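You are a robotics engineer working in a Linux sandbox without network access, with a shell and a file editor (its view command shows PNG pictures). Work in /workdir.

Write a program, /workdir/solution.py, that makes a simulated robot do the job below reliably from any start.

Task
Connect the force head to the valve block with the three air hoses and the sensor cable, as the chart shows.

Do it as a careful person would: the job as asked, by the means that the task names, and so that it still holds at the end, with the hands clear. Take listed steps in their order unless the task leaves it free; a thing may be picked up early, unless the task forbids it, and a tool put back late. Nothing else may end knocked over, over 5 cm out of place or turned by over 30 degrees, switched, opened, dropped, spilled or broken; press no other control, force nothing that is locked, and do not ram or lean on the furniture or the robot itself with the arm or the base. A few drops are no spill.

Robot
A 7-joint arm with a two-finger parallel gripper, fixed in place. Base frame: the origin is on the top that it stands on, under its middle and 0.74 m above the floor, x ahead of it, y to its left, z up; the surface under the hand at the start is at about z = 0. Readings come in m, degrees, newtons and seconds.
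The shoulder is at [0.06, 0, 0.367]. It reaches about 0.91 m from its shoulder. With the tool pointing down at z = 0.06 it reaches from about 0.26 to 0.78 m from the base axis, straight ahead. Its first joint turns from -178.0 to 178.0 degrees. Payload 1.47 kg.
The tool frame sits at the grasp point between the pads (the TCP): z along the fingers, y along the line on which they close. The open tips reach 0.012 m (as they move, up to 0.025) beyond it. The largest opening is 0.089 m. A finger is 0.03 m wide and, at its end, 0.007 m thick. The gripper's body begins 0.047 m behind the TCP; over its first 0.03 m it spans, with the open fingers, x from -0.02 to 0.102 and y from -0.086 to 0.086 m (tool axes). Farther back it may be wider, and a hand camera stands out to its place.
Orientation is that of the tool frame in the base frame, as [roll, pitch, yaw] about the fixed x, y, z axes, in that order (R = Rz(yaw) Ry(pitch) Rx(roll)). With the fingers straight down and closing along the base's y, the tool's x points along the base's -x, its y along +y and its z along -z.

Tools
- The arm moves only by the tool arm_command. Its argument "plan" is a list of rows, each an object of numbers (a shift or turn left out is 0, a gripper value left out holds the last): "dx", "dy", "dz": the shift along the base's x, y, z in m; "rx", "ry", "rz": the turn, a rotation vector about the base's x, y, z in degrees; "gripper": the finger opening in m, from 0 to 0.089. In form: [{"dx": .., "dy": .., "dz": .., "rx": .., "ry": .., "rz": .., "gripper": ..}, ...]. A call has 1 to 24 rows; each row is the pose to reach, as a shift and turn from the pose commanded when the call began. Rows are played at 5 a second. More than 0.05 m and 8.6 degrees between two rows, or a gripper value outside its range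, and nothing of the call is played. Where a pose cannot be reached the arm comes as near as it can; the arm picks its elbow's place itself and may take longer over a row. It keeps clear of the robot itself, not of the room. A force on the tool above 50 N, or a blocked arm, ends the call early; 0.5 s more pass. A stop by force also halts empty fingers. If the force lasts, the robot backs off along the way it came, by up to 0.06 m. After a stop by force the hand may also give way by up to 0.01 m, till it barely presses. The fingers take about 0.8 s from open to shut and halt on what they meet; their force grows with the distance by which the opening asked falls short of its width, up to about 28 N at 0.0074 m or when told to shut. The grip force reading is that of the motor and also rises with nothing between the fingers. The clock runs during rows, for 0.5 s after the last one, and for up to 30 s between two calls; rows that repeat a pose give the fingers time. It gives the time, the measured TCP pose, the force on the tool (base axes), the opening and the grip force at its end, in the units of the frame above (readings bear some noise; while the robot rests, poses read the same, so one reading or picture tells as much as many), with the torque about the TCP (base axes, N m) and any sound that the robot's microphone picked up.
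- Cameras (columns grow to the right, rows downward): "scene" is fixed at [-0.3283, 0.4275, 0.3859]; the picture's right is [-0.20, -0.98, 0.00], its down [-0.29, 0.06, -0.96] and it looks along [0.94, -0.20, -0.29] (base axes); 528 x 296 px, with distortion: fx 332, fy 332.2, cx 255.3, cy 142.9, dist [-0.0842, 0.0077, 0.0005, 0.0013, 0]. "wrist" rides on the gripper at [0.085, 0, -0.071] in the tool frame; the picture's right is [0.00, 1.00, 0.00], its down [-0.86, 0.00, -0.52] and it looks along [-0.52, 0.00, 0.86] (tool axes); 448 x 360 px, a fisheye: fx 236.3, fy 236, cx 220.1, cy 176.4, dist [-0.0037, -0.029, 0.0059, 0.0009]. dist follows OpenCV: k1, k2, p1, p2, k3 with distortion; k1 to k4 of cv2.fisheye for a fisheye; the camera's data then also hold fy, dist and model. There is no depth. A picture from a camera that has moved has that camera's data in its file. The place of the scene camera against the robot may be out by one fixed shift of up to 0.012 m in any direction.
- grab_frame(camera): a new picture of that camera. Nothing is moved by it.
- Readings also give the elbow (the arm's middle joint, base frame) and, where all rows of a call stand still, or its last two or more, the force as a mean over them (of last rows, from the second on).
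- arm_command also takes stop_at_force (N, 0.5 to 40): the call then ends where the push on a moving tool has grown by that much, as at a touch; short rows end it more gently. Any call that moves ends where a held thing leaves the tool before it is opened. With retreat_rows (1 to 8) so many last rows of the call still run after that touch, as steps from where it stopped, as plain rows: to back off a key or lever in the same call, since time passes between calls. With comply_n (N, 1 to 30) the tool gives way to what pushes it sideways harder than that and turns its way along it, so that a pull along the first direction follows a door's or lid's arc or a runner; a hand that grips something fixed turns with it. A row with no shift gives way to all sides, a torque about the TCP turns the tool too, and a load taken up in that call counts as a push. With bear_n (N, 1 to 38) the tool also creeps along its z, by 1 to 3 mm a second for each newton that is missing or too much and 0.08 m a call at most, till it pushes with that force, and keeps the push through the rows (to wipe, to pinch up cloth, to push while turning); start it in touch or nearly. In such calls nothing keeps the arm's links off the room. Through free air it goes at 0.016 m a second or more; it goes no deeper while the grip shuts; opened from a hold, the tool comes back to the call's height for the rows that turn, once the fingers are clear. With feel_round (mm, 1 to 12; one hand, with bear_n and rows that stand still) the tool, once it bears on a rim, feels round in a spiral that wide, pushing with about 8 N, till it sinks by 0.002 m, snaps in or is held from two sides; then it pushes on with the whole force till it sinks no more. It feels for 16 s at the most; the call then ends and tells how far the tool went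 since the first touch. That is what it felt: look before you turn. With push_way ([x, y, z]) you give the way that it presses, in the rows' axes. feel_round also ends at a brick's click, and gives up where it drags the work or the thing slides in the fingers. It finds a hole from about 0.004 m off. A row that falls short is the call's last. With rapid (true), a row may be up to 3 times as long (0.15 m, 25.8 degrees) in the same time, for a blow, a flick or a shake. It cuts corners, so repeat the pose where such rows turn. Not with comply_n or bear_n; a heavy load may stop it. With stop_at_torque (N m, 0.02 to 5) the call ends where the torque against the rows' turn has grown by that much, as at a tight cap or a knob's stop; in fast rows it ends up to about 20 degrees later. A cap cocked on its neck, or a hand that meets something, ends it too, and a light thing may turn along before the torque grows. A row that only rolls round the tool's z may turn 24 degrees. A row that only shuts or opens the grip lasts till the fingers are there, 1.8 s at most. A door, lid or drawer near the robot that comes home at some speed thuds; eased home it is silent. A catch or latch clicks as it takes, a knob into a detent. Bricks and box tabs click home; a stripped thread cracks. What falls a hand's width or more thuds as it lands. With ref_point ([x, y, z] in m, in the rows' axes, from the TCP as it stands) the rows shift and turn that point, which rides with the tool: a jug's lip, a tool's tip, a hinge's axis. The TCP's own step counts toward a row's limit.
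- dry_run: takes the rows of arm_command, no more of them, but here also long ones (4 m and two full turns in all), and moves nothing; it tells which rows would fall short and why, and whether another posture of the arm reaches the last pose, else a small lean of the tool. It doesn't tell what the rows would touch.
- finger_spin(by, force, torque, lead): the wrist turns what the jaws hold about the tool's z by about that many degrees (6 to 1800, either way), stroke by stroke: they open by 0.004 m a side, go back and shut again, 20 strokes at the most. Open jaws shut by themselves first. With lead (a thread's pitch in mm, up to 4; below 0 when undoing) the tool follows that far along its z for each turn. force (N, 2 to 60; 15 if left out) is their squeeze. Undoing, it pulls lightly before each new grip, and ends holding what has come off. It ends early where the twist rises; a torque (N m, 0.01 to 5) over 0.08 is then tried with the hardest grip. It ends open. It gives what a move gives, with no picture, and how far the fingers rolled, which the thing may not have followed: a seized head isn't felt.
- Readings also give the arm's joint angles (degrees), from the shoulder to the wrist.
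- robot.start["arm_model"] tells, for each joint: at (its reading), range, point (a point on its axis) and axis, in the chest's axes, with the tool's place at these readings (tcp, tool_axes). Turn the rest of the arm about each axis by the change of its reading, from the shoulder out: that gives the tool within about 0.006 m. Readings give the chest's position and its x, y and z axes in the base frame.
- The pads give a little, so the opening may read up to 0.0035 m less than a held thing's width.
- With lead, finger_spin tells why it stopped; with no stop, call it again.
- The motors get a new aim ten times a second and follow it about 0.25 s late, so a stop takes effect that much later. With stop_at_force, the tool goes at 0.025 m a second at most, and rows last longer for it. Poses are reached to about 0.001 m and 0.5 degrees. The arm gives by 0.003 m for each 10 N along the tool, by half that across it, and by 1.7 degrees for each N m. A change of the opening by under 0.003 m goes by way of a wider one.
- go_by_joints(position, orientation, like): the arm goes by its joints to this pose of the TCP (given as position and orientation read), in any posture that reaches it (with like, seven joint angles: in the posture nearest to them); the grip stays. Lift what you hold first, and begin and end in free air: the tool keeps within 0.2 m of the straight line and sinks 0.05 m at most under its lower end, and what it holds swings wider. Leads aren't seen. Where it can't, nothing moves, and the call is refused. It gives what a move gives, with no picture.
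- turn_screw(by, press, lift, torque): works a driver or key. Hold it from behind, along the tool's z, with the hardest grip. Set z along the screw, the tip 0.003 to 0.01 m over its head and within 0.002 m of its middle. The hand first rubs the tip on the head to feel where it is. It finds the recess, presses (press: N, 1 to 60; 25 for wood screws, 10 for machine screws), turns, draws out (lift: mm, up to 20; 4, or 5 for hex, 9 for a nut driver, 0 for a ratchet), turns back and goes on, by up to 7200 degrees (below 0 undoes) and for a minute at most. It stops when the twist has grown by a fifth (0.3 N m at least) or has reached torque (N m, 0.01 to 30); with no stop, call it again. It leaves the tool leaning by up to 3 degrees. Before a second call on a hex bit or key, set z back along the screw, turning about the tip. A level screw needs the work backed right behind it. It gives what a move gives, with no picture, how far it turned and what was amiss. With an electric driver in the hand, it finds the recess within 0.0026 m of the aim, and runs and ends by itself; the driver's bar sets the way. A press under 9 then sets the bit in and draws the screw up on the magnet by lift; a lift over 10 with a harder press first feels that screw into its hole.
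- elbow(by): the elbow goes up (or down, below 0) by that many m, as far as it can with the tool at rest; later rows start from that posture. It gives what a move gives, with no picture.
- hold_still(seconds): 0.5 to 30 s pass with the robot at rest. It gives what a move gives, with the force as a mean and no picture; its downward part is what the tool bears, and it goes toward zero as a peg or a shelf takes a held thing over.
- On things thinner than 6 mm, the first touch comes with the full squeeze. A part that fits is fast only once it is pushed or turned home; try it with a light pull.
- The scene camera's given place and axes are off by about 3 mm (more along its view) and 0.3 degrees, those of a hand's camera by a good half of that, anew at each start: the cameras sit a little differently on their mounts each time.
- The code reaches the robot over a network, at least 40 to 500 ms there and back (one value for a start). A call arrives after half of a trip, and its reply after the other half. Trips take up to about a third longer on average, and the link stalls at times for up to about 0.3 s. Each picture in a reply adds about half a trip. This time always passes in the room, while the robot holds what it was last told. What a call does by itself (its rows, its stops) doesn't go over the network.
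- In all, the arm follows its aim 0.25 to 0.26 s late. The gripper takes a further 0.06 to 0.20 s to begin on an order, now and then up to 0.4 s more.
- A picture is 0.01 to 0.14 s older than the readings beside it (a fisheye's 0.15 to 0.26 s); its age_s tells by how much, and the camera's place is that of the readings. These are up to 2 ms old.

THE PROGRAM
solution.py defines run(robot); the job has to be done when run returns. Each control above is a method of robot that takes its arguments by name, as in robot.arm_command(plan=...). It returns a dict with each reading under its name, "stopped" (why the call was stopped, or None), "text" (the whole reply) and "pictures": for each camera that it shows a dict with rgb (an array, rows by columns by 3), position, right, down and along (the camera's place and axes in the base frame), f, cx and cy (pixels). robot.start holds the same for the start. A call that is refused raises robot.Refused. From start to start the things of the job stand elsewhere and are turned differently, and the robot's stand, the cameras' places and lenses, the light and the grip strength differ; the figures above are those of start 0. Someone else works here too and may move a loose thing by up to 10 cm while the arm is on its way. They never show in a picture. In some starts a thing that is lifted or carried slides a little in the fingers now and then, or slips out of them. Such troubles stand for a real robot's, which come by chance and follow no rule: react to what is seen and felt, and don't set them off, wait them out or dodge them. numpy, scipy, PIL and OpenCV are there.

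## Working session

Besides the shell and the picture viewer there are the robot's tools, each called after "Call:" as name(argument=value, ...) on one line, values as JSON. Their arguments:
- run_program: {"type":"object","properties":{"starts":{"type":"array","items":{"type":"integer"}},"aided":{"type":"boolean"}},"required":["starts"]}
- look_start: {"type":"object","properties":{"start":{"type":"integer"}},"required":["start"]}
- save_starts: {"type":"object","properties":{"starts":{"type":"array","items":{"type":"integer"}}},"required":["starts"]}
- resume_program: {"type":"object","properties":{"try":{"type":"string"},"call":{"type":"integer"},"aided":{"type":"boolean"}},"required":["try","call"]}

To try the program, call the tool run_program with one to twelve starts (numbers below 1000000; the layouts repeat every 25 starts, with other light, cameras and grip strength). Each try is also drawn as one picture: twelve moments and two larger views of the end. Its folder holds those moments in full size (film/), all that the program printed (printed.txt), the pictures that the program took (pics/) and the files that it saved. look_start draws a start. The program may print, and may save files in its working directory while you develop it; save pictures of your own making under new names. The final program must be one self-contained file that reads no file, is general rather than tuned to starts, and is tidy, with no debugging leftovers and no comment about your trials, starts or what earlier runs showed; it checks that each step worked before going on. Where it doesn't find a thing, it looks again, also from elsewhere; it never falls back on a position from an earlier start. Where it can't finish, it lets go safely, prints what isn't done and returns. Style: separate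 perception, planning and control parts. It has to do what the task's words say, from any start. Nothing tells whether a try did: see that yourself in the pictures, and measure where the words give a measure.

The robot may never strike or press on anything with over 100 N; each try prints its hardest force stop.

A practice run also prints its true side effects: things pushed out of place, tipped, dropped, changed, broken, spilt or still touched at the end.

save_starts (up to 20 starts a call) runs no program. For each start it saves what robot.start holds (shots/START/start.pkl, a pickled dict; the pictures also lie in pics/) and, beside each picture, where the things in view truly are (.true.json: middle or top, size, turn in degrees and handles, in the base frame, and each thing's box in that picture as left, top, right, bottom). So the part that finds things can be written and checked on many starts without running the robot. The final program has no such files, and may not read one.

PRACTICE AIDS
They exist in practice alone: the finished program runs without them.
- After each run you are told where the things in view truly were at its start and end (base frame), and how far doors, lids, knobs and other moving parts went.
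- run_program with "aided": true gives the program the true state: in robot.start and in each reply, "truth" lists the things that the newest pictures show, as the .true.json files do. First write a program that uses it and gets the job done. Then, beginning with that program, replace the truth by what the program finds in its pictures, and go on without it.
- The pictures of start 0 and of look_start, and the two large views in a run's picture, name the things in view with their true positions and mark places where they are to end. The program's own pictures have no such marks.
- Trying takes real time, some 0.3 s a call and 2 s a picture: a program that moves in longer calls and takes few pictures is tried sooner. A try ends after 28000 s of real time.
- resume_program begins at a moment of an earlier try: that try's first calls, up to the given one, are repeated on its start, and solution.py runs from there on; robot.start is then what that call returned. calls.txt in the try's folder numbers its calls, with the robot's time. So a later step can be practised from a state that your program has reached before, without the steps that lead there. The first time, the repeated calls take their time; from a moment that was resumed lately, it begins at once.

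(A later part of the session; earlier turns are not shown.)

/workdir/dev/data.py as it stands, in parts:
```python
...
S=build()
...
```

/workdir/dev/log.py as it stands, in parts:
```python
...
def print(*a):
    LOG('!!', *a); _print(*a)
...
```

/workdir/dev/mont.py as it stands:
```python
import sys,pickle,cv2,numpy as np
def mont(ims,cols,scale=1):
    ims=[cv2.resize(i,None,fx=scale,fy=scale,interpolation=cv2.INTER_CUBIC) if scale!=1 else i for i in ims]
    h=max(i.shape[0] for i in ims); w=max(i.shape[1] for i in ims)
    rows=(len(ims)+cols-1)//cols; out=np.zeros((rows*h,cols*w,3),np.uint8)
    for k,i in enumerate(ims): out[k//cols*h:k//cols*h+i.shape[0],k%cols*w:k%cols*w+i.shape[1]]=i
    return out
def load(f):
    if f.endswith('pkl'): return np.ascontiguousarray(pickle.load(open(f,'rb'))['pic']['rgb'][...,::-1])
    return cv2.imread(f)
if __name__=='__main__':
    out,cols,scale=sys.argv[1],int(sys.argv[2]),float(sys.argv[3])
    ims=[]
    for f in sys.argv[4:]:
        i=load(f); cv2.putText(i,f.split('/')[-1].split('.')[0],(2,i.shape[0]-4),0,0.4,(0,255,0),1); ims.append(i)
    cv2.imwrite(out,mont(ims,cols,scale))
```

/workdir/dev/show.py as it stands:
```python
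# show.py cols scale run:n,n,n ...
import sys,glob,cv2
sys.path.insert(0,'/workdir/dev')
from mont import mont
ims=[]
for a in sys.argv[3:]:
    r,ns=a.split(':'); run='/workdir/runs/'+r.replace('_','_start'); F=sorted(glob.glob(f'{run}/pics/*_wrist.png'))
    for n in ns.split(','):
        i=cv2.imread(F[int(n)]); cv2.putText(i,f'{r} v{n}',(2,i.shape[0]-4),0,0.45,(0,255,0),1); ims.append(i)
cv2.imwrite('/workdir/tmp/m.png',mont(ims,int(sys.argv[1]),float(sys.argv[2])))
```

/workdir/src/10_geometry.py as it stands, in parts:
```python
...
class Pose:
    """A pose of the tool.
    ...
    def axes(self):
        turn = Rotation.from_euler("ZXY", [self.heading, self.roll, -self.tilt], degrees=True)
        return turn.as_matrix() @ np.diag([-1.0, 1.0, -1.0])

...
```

View /workdir/tmp/m.png

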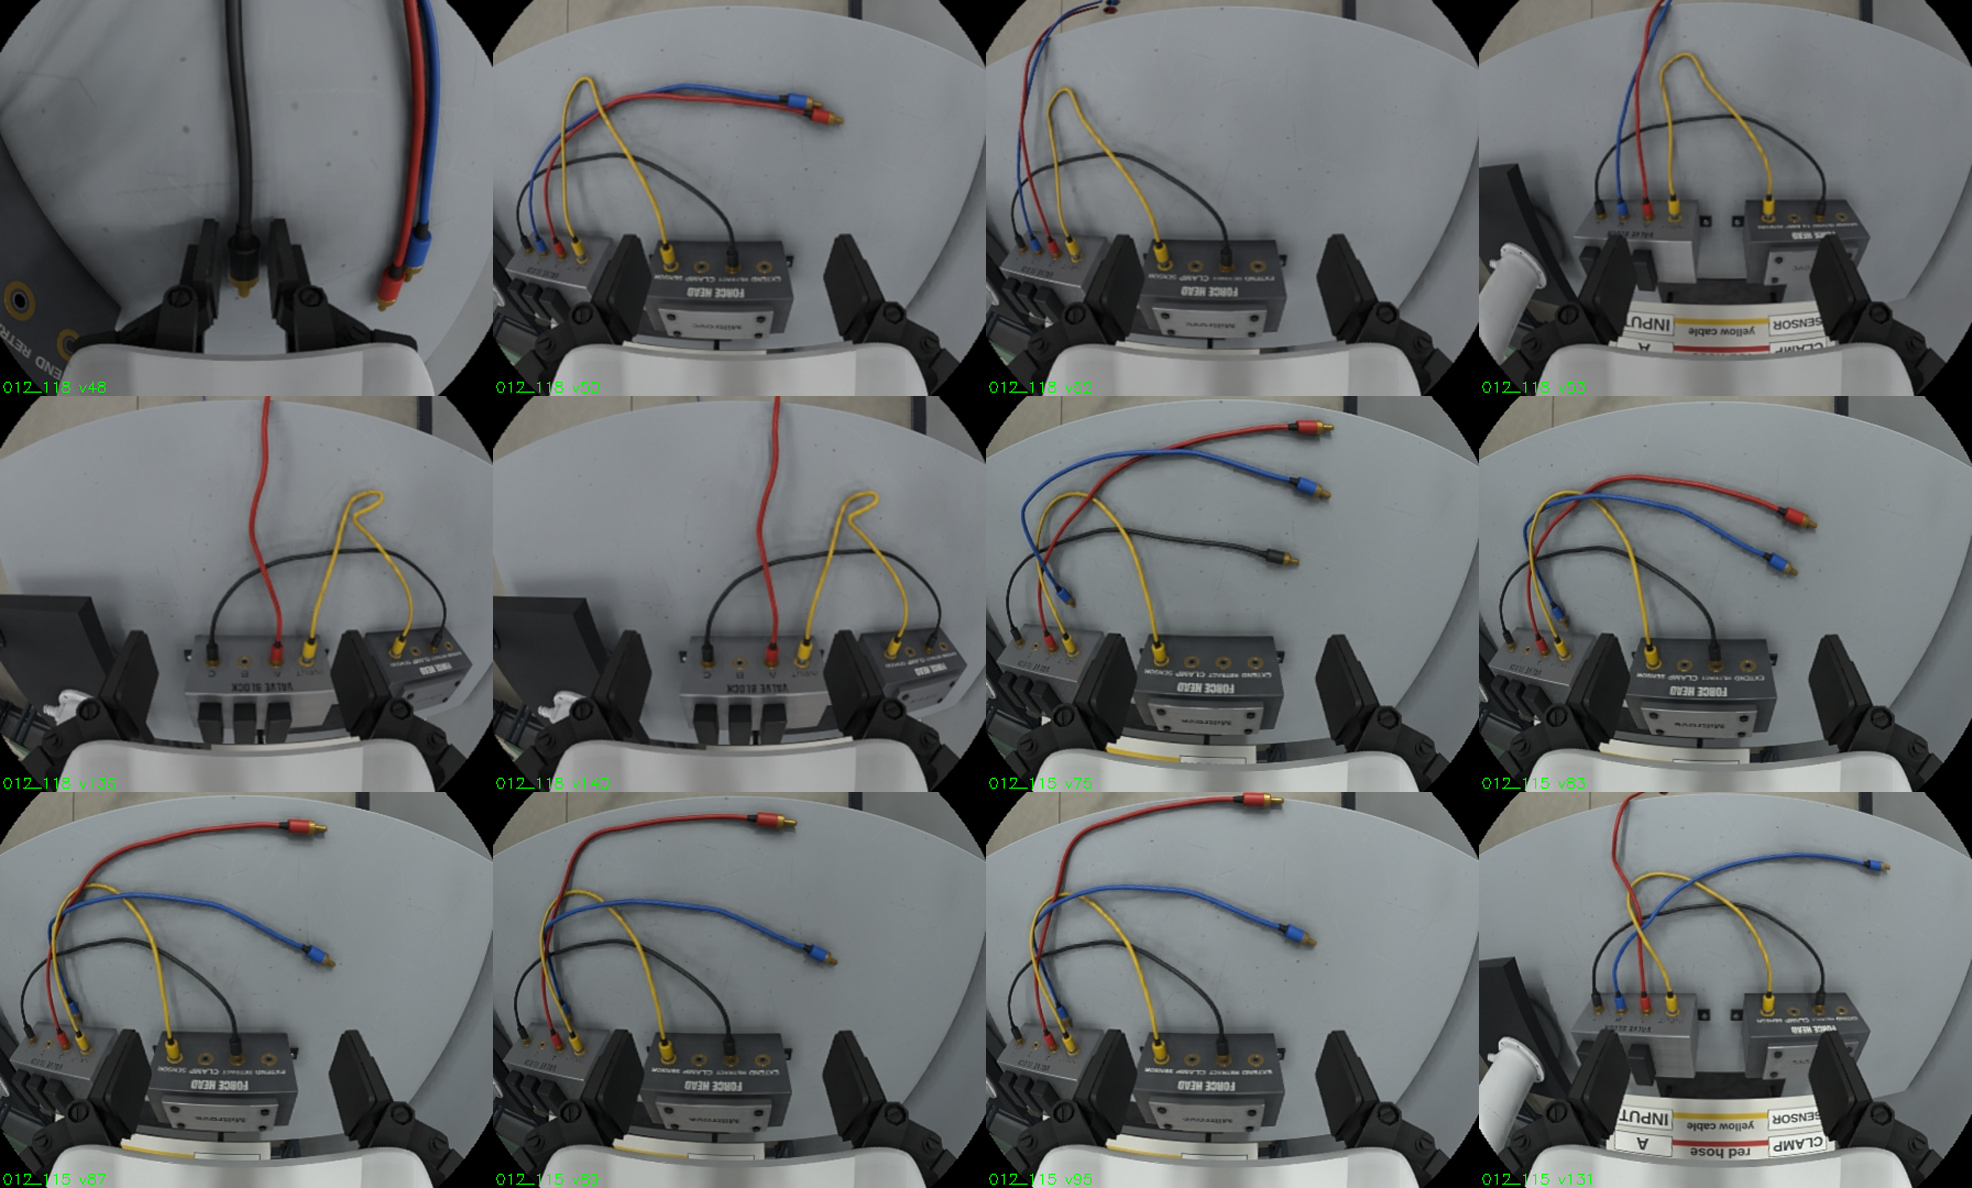

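```bash
cd /workdir; tail -n 150 runs/012_start110/replies.txt | grep -v 'chest\|elbow\|joints allow\|finger_force\|torque' | tail -n 62; python - <<'EOF'
import pickle
s=pickle.load(open('shots/0/start.pkl','rb'))
print(s['arm_model'])
EOF
```

```text
joint angles: [14.5, 8.7, 10.5, 163.2, 1.1, 9.9, -66.6]
stops so far: 1, the hardest at 50 N
--- 0.319 0.146 0.074 h-89 None {}
time_s: 431.1
position: [0.3195, 0.1289, 0.0722]
orientation: [-177.7, -0.9, 90.4]
wrist_force: [-3.3, -0.4, -4.2]
mean force: [-3.94, 0.05, -4.56]
width: 0.0148
joint angles: [14.5, 8.7, 10.5, 163.2, 1.1, 9.9, -66.5]
stops so far: 1, the hardest at 50 N
--- 0.319 0.147 0.074 h-89 None {}
time_s: 432.8
position: [0.3196, 0.1289, 0.0721]
orientation: [-177.8, -0.8, 90.3]
wrist_force: [-2.8, -3.3, -3.6]
mean force: [-2.56, -3.14, -4.44]
width: 0.0148
joint angles: [14.8, 8.7, 10.2, 163.2, 0.7, 9.9, -66.1]
stops so far: 1, the hardest at 50 N
--- 0.319 0.143 0.074 h-89 None {}
time_s: 434.0
position: [0.3194, 0.1288, 0.0723]
orientation: [-177.9, -1.1, 90.6]
wrist_force: [-3.3, 3.8, -5.1]
width: 0.0148
joint angles: [14.2, 8.6, 10.9, 163.4, 1.5, 9.6, -67.1]
stops so far: 1, the hardest at 50 N
--- 0.319 0.143 0.074 h-89 0.024 {}
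time_s: 436.1
position: [0.3194, 0.1288, 0.0722]
orientation: [-177.9, -1.1, 90.5]
wrist_force: [0.1, -0.5, 0.0]
mean force: [0.03, -0.01, -0.05]
width: 0.0234
joint angles: [14.1, 8.6, 10.9, 163.4, 1.6, 9.6, -67.1]
stops so far: 1, the hardest at 50 N
--- 0.319 0.143 0.160 h-89 None {}
time_s: 438.0
position: [0.3233, 0.1266, 0.1602]
orientation: [-178.3, -0.9, 90.5]
wrist_force: [-0.2, 0.0, 0.4]
width: 0.0234
joint angles: [14.3, -14.2, 11.9, 163.3, 8.3, 32.0, -71.9]
stops so far: 1, the hardest at 50 N
--- 0.319 0.173 0.160 h-89 None {'stop_at_force': 15}
time_s: 440.0
position: [0.3237, 0.158, 0.1614]
orientation: [-178.3, -0.8, 90.6]
wrist_force: [-0.9, 0.0, 0.2]
width: 0.0234
joint angles: [16.3, -11.5, 15.0, 160.4, 8.6, 32.0, -66.9]
stops so far: 1, the hardest at 50 N
--- 0.636 0.276 0.220 h-90 0.089 {}
time_s: 443.7
position: [0.6406, 0.2603, 0.2206]
orientation: [-178.3, -0.9, 90.1]
wrist_force: [-0.3, 0.3, 1.2]
mean force: [0.39, 0.5, -0.08]
width: 0.0888
joint angles: [15.9, 39.8, 10.9, 78.4, -6.1, 63.5, -63.0]
stops so far: 1, the hardest at 50 N
{'at': [66.9, -36.6, -35.62, 131.08, -20.59, 80.67, -139.54], 'range': [[-175.0, 175.0], [-116.0, 118.0], [-175.0, 175.0], [-3.0, 181.0], [-175.0, 175.0], [-95.0, 178.0], [-175.0, 175.0]], 'point': [[0.06, 0.0, 0.0], [0.06, 0.0, 0.0], [-0.0085, -0.1607, 0.2353], [0.033, -0.1412, 0.2607], [0.3167, 0.0651, 0.2768], [0.3167, 0.0651, 0.2768], [0.3745, 0.1145, 0.1798]], 'axis': [[0.0, 0.0, 1.0], [-0.9198, 0.3923, 0.0], [-0.2339, -0.5484, 0.8028], [-0.5643, 0.749, 0.3472], [0.7505, 0.6406, -0.1621], [-0.6492, 0.7606, 0.0001], [-0.0001, 0.0001, -1.0]], 'slides': [False, False, False, False, False, False, False], 'tcp': [0.3745, 0.1145, 0.03], 'tool_axes': [[-1.0, -0.0004, 0.0001], [-0.0004, 1.0, 0.0001], [-0.0001, 0.0001,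 -1.0]]}
```

```bash
cd /workdir; python dev/show.py 4 1.1 012_115:9,10,14,18,22,24,28,32 012_110:36,38,42,43
```

```text
(no output)
```

View /workdir/tmp/m.png

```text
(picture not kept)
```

```bash
cd /workdir; n=$(grep -n feel_round runs/012_start110/replies.txt | tail -1 | cut -d: -f1); sed -n "$((n-14)),$((n+20))p" runs/012_start110/replies.txt | grep -v 'chest\|joints allow\|finger_force'
cat > dev/reach.py <<'EOF'
import pickle,numpy as np,sys
sys.path.insert(0,'/workdir/dev')
from data import S
from scipy.spatial.transform import Rotation as R
from scipy.optimize import minimize
M=pickle.load(open('/workdir/shots/0/start.pkl','rb'))['arm_model']
P=np.array(M['point']);A=np.array(M['axis']);at=np.array(M['at']);tcp=np.array(M['tcp']);TA=np.array(M['tool_axes']).T
def fk(q):
    Rm=np.eye(3);t=np.zeros(3)
    for p,a,d in zip(P,A,q-at):
        r=R.from_rotvec(a/np.linalg.norm(a)*np.radians(d)).as_matrix()
        t=t+Rm@(p-r@p);Rm=Rm@r
    return Rm@tcp+t+[0,0,0.3668],Rm@TA
if __name__=='__main__':
  for tilt in (0,10,20):
    out=[]
    for h in (0,-30,-45,-60,-90):
        z=S.Pose(np.zeros(3),h,tilt).axes[:,2]
        cons=[{'type':'eq','fun':lambda q:np.r_[(fk(q)[1][:,2]-z)[:2],fk(q)[0][1],fk(q)[0][2]-0.027]*10}]
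        r=minimize(lambda q:-10*fk(q)[0][0],np.array([0,70,0,35,0,75,0.]),constraints=cons,method='SLSQP',options=dict(maxiter=500,ftol=1e-9))
        out.append(f'{h}: {fk(r.x)[0][0]-0.06:.3f} q4={r.x[3]:.0f}')
    print(tilt,out)
  for q in ([15.8,64.8,14.4,46.8,-13.9,69.7,-140.6],[20.6,67.9,22.5,42.7,-21.8,72.5,-142.7]): print(fk(np.array(q))[0])
EOF
python dev/reach.py
```

```text
--- 0.319 0.143 0.074 h-89 None {'stop_at_force': 3}
time_s: 407.3
position: [0.3189, 0.1427, 0.0742]
orientation: [-179.9, 0.0, 90.6]
wrist_force: [1.0, -0.6, -0.1]
torque: [0.0, -0.04, -0.02]
width: 0.0148
joint angles: [22.2, 8.5, 5.2, 163.4, -5.2, 8.2, -58.0]
elbow: [0.1449, 0.0403, 0.6454]
stops so far: 1, the hardest at 50 N
--- 0.319 0.143 0.074 h-89 None {'bear_n': 25, 'feel_round': 6, 'push_way': [0.00020477413306110615, -0.999999979033777, 0.0]}
time_s: 426.1
position: [0.3194, 0.1288, 0.0722]
orientation: [-177.8, -1.1, 90.7]
wrist_force: [-4.8, 5.8, -5.0]
mean force: [-1.07, 7.21, -0.47]
torque: [0.25, 0.1, -0.17]
width: 0.0148
joint angles: [14.2, 8.6, 10.9, 163.4, 1.5, 9.6, -67.3]
elbow: [0.1495, 0.0316, 0.6489]
the tool went since the first touch: [0.0007, -0.0046, -0.0012]
stops so far: 1, the hardest at 50 N
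--- 0.319 0.144 0.074 h-89 None {}
time_s: 427.8
position: [0.3195, 0.1288, 0.0722]
orientation: [-177.7, -1.0, 90.5]
wrist_force: [-5.6, 3.3, -4.9]
0 ['0: 0.718 q4=23', '-30: 0.718 q4=23', '-45: 0.718 q4=23', '-60: 0.718 q4=23', '-90: 0.718 q4=23']
10 ['0: 0.757 q4=23', '-30: 0.752 q4=23', '-45: 0.745 q4=23', '-60: 0.737 q4=23', '-90: 0.716 q4=23']
20 ['0: 0.791 q4=23', '-30: 0.781 q4=23', '-45: 0.768 q4=23', '-60: 0.752 q4=23', '-90: 0.711 q4=23']
[0.7181 0.2658 0.1504]
[0.6819 0.3489 0.1496]
```

```bash
cd /workdir; n=$(grep -n 'stops so far' runs/012_start110/replies.txt | head -1 | cut -d: -f1); sed -n "$((n-45)),$((n+3))p" runs/012_start110/replies.txt | grep -v 'chest\|joints allow\|finger_force\|elbow' | cut -c1-260; for s in 111; do n=$(grep -n 'left the tool' runs/012_start$s/replies.txt | head -1 | cut -d: -f1); sed -n "$((n-30)),$((n+1))p" runs/012_start$s/replies.txt | grep -v 'chest\|joints allow\|elbow' | cut -c1-260; done
```

```text
--- 0.277 0.152 0.073 h-89 None {}
time_s: 332.8
position: [0.2772, 0.1518, 0.0714]
orientation: [179.9, -5.8, 90.7]
wrist_force: [-0.6, -0.9, -0.3]
torque: [-0.03, 0.02, 0.01]
width: 0.0149
joint angles: [48.6, 7.6, -2.8, 165.9, 62.4, 5.0, -107.0]
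--- 0.277 0.141 0.073 h-89 None {'stop_at_force': 3}
time_s: 334.5
position: [0.2773, 0.1418, 0.0723]
orientation: [179.9, -5.8, 90.7]
wrist_force: [0.0, 1.0, -0.8]
torque: [-0.01, 0.02, -0.05]
width: 0.0149
joint angles: [47.4, 6.7, -3.3, 166.8, 62.8, 5.1, -109.0]
--- 0.277 0.141 0.073 h-89 None {'bear_n': 25, 'feel_round': 6, 'push_way': [0.00020477413306110615, -0.999999979033777, 0.0]}
time_s: 341.1
position: [0.2764, 0.129, 0.0763]
orientation: [179.2, -12.6, 90.9]
wrist_force: [0.8, 0.5, -2.7]
mean force: [-0.8, 10.64, 0.37]
torque: [-0.1, 0.01, 0.0]
width: 0.0149
joint angles: [41.0, 4.7, -2.4, 166.2, 86.3, 9.7, -137.7]
the tool went since the first touch: [-0.0009, -0.0125, 0.0029]
stops so far: 1, the hardest at 50 N
stopped in row 3: the force on the tool passed its limit at 50 N (the readings are from after the stop); the commanded pose is now the measured one
--- 0.276 0.142 0.076 h-89 None {'stop_at_force': 8}
time_s: 342.8
--- 0.529 0.396 0.026 h-3 0.0 {}
time_s: 412.4
position: [0.5284, 0.3966, 0.026]
orientation: [-179.8, 0.2, 176.5]
wrist_force: [-1.0, -0.3, -0.2]
mean force: [-0.02, 0.01, 0.14]
torque: [0.02, 0.0, 0.0]
width: 0.0149
finger_force: 28.1
joint angles: [32.4, 54.4, 9.4, 88.4, -12.7, 38.2, -128.5]
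--- 0.483 0.290 0.110 h-45 None {}
time_s: 414.7
position: [0.5165, 0.3676, 0.11]
orientation: [-180.0, 0.3, 165.3]
wrist_force: [1.2, -1.2, 0.1]
torque: [0.05, 0.02, 0.0]
width: 0.0004
finger_force: 21.7
joint angles: [29.8, 39.4, 10.3, 99.5, -10.2, 41.8, -119.9]
stopped in row 8: the held thing left the tool; the commanded pose is now the measured one
--- 0.516 0.368 0.110 h-15 0.024 {}
```

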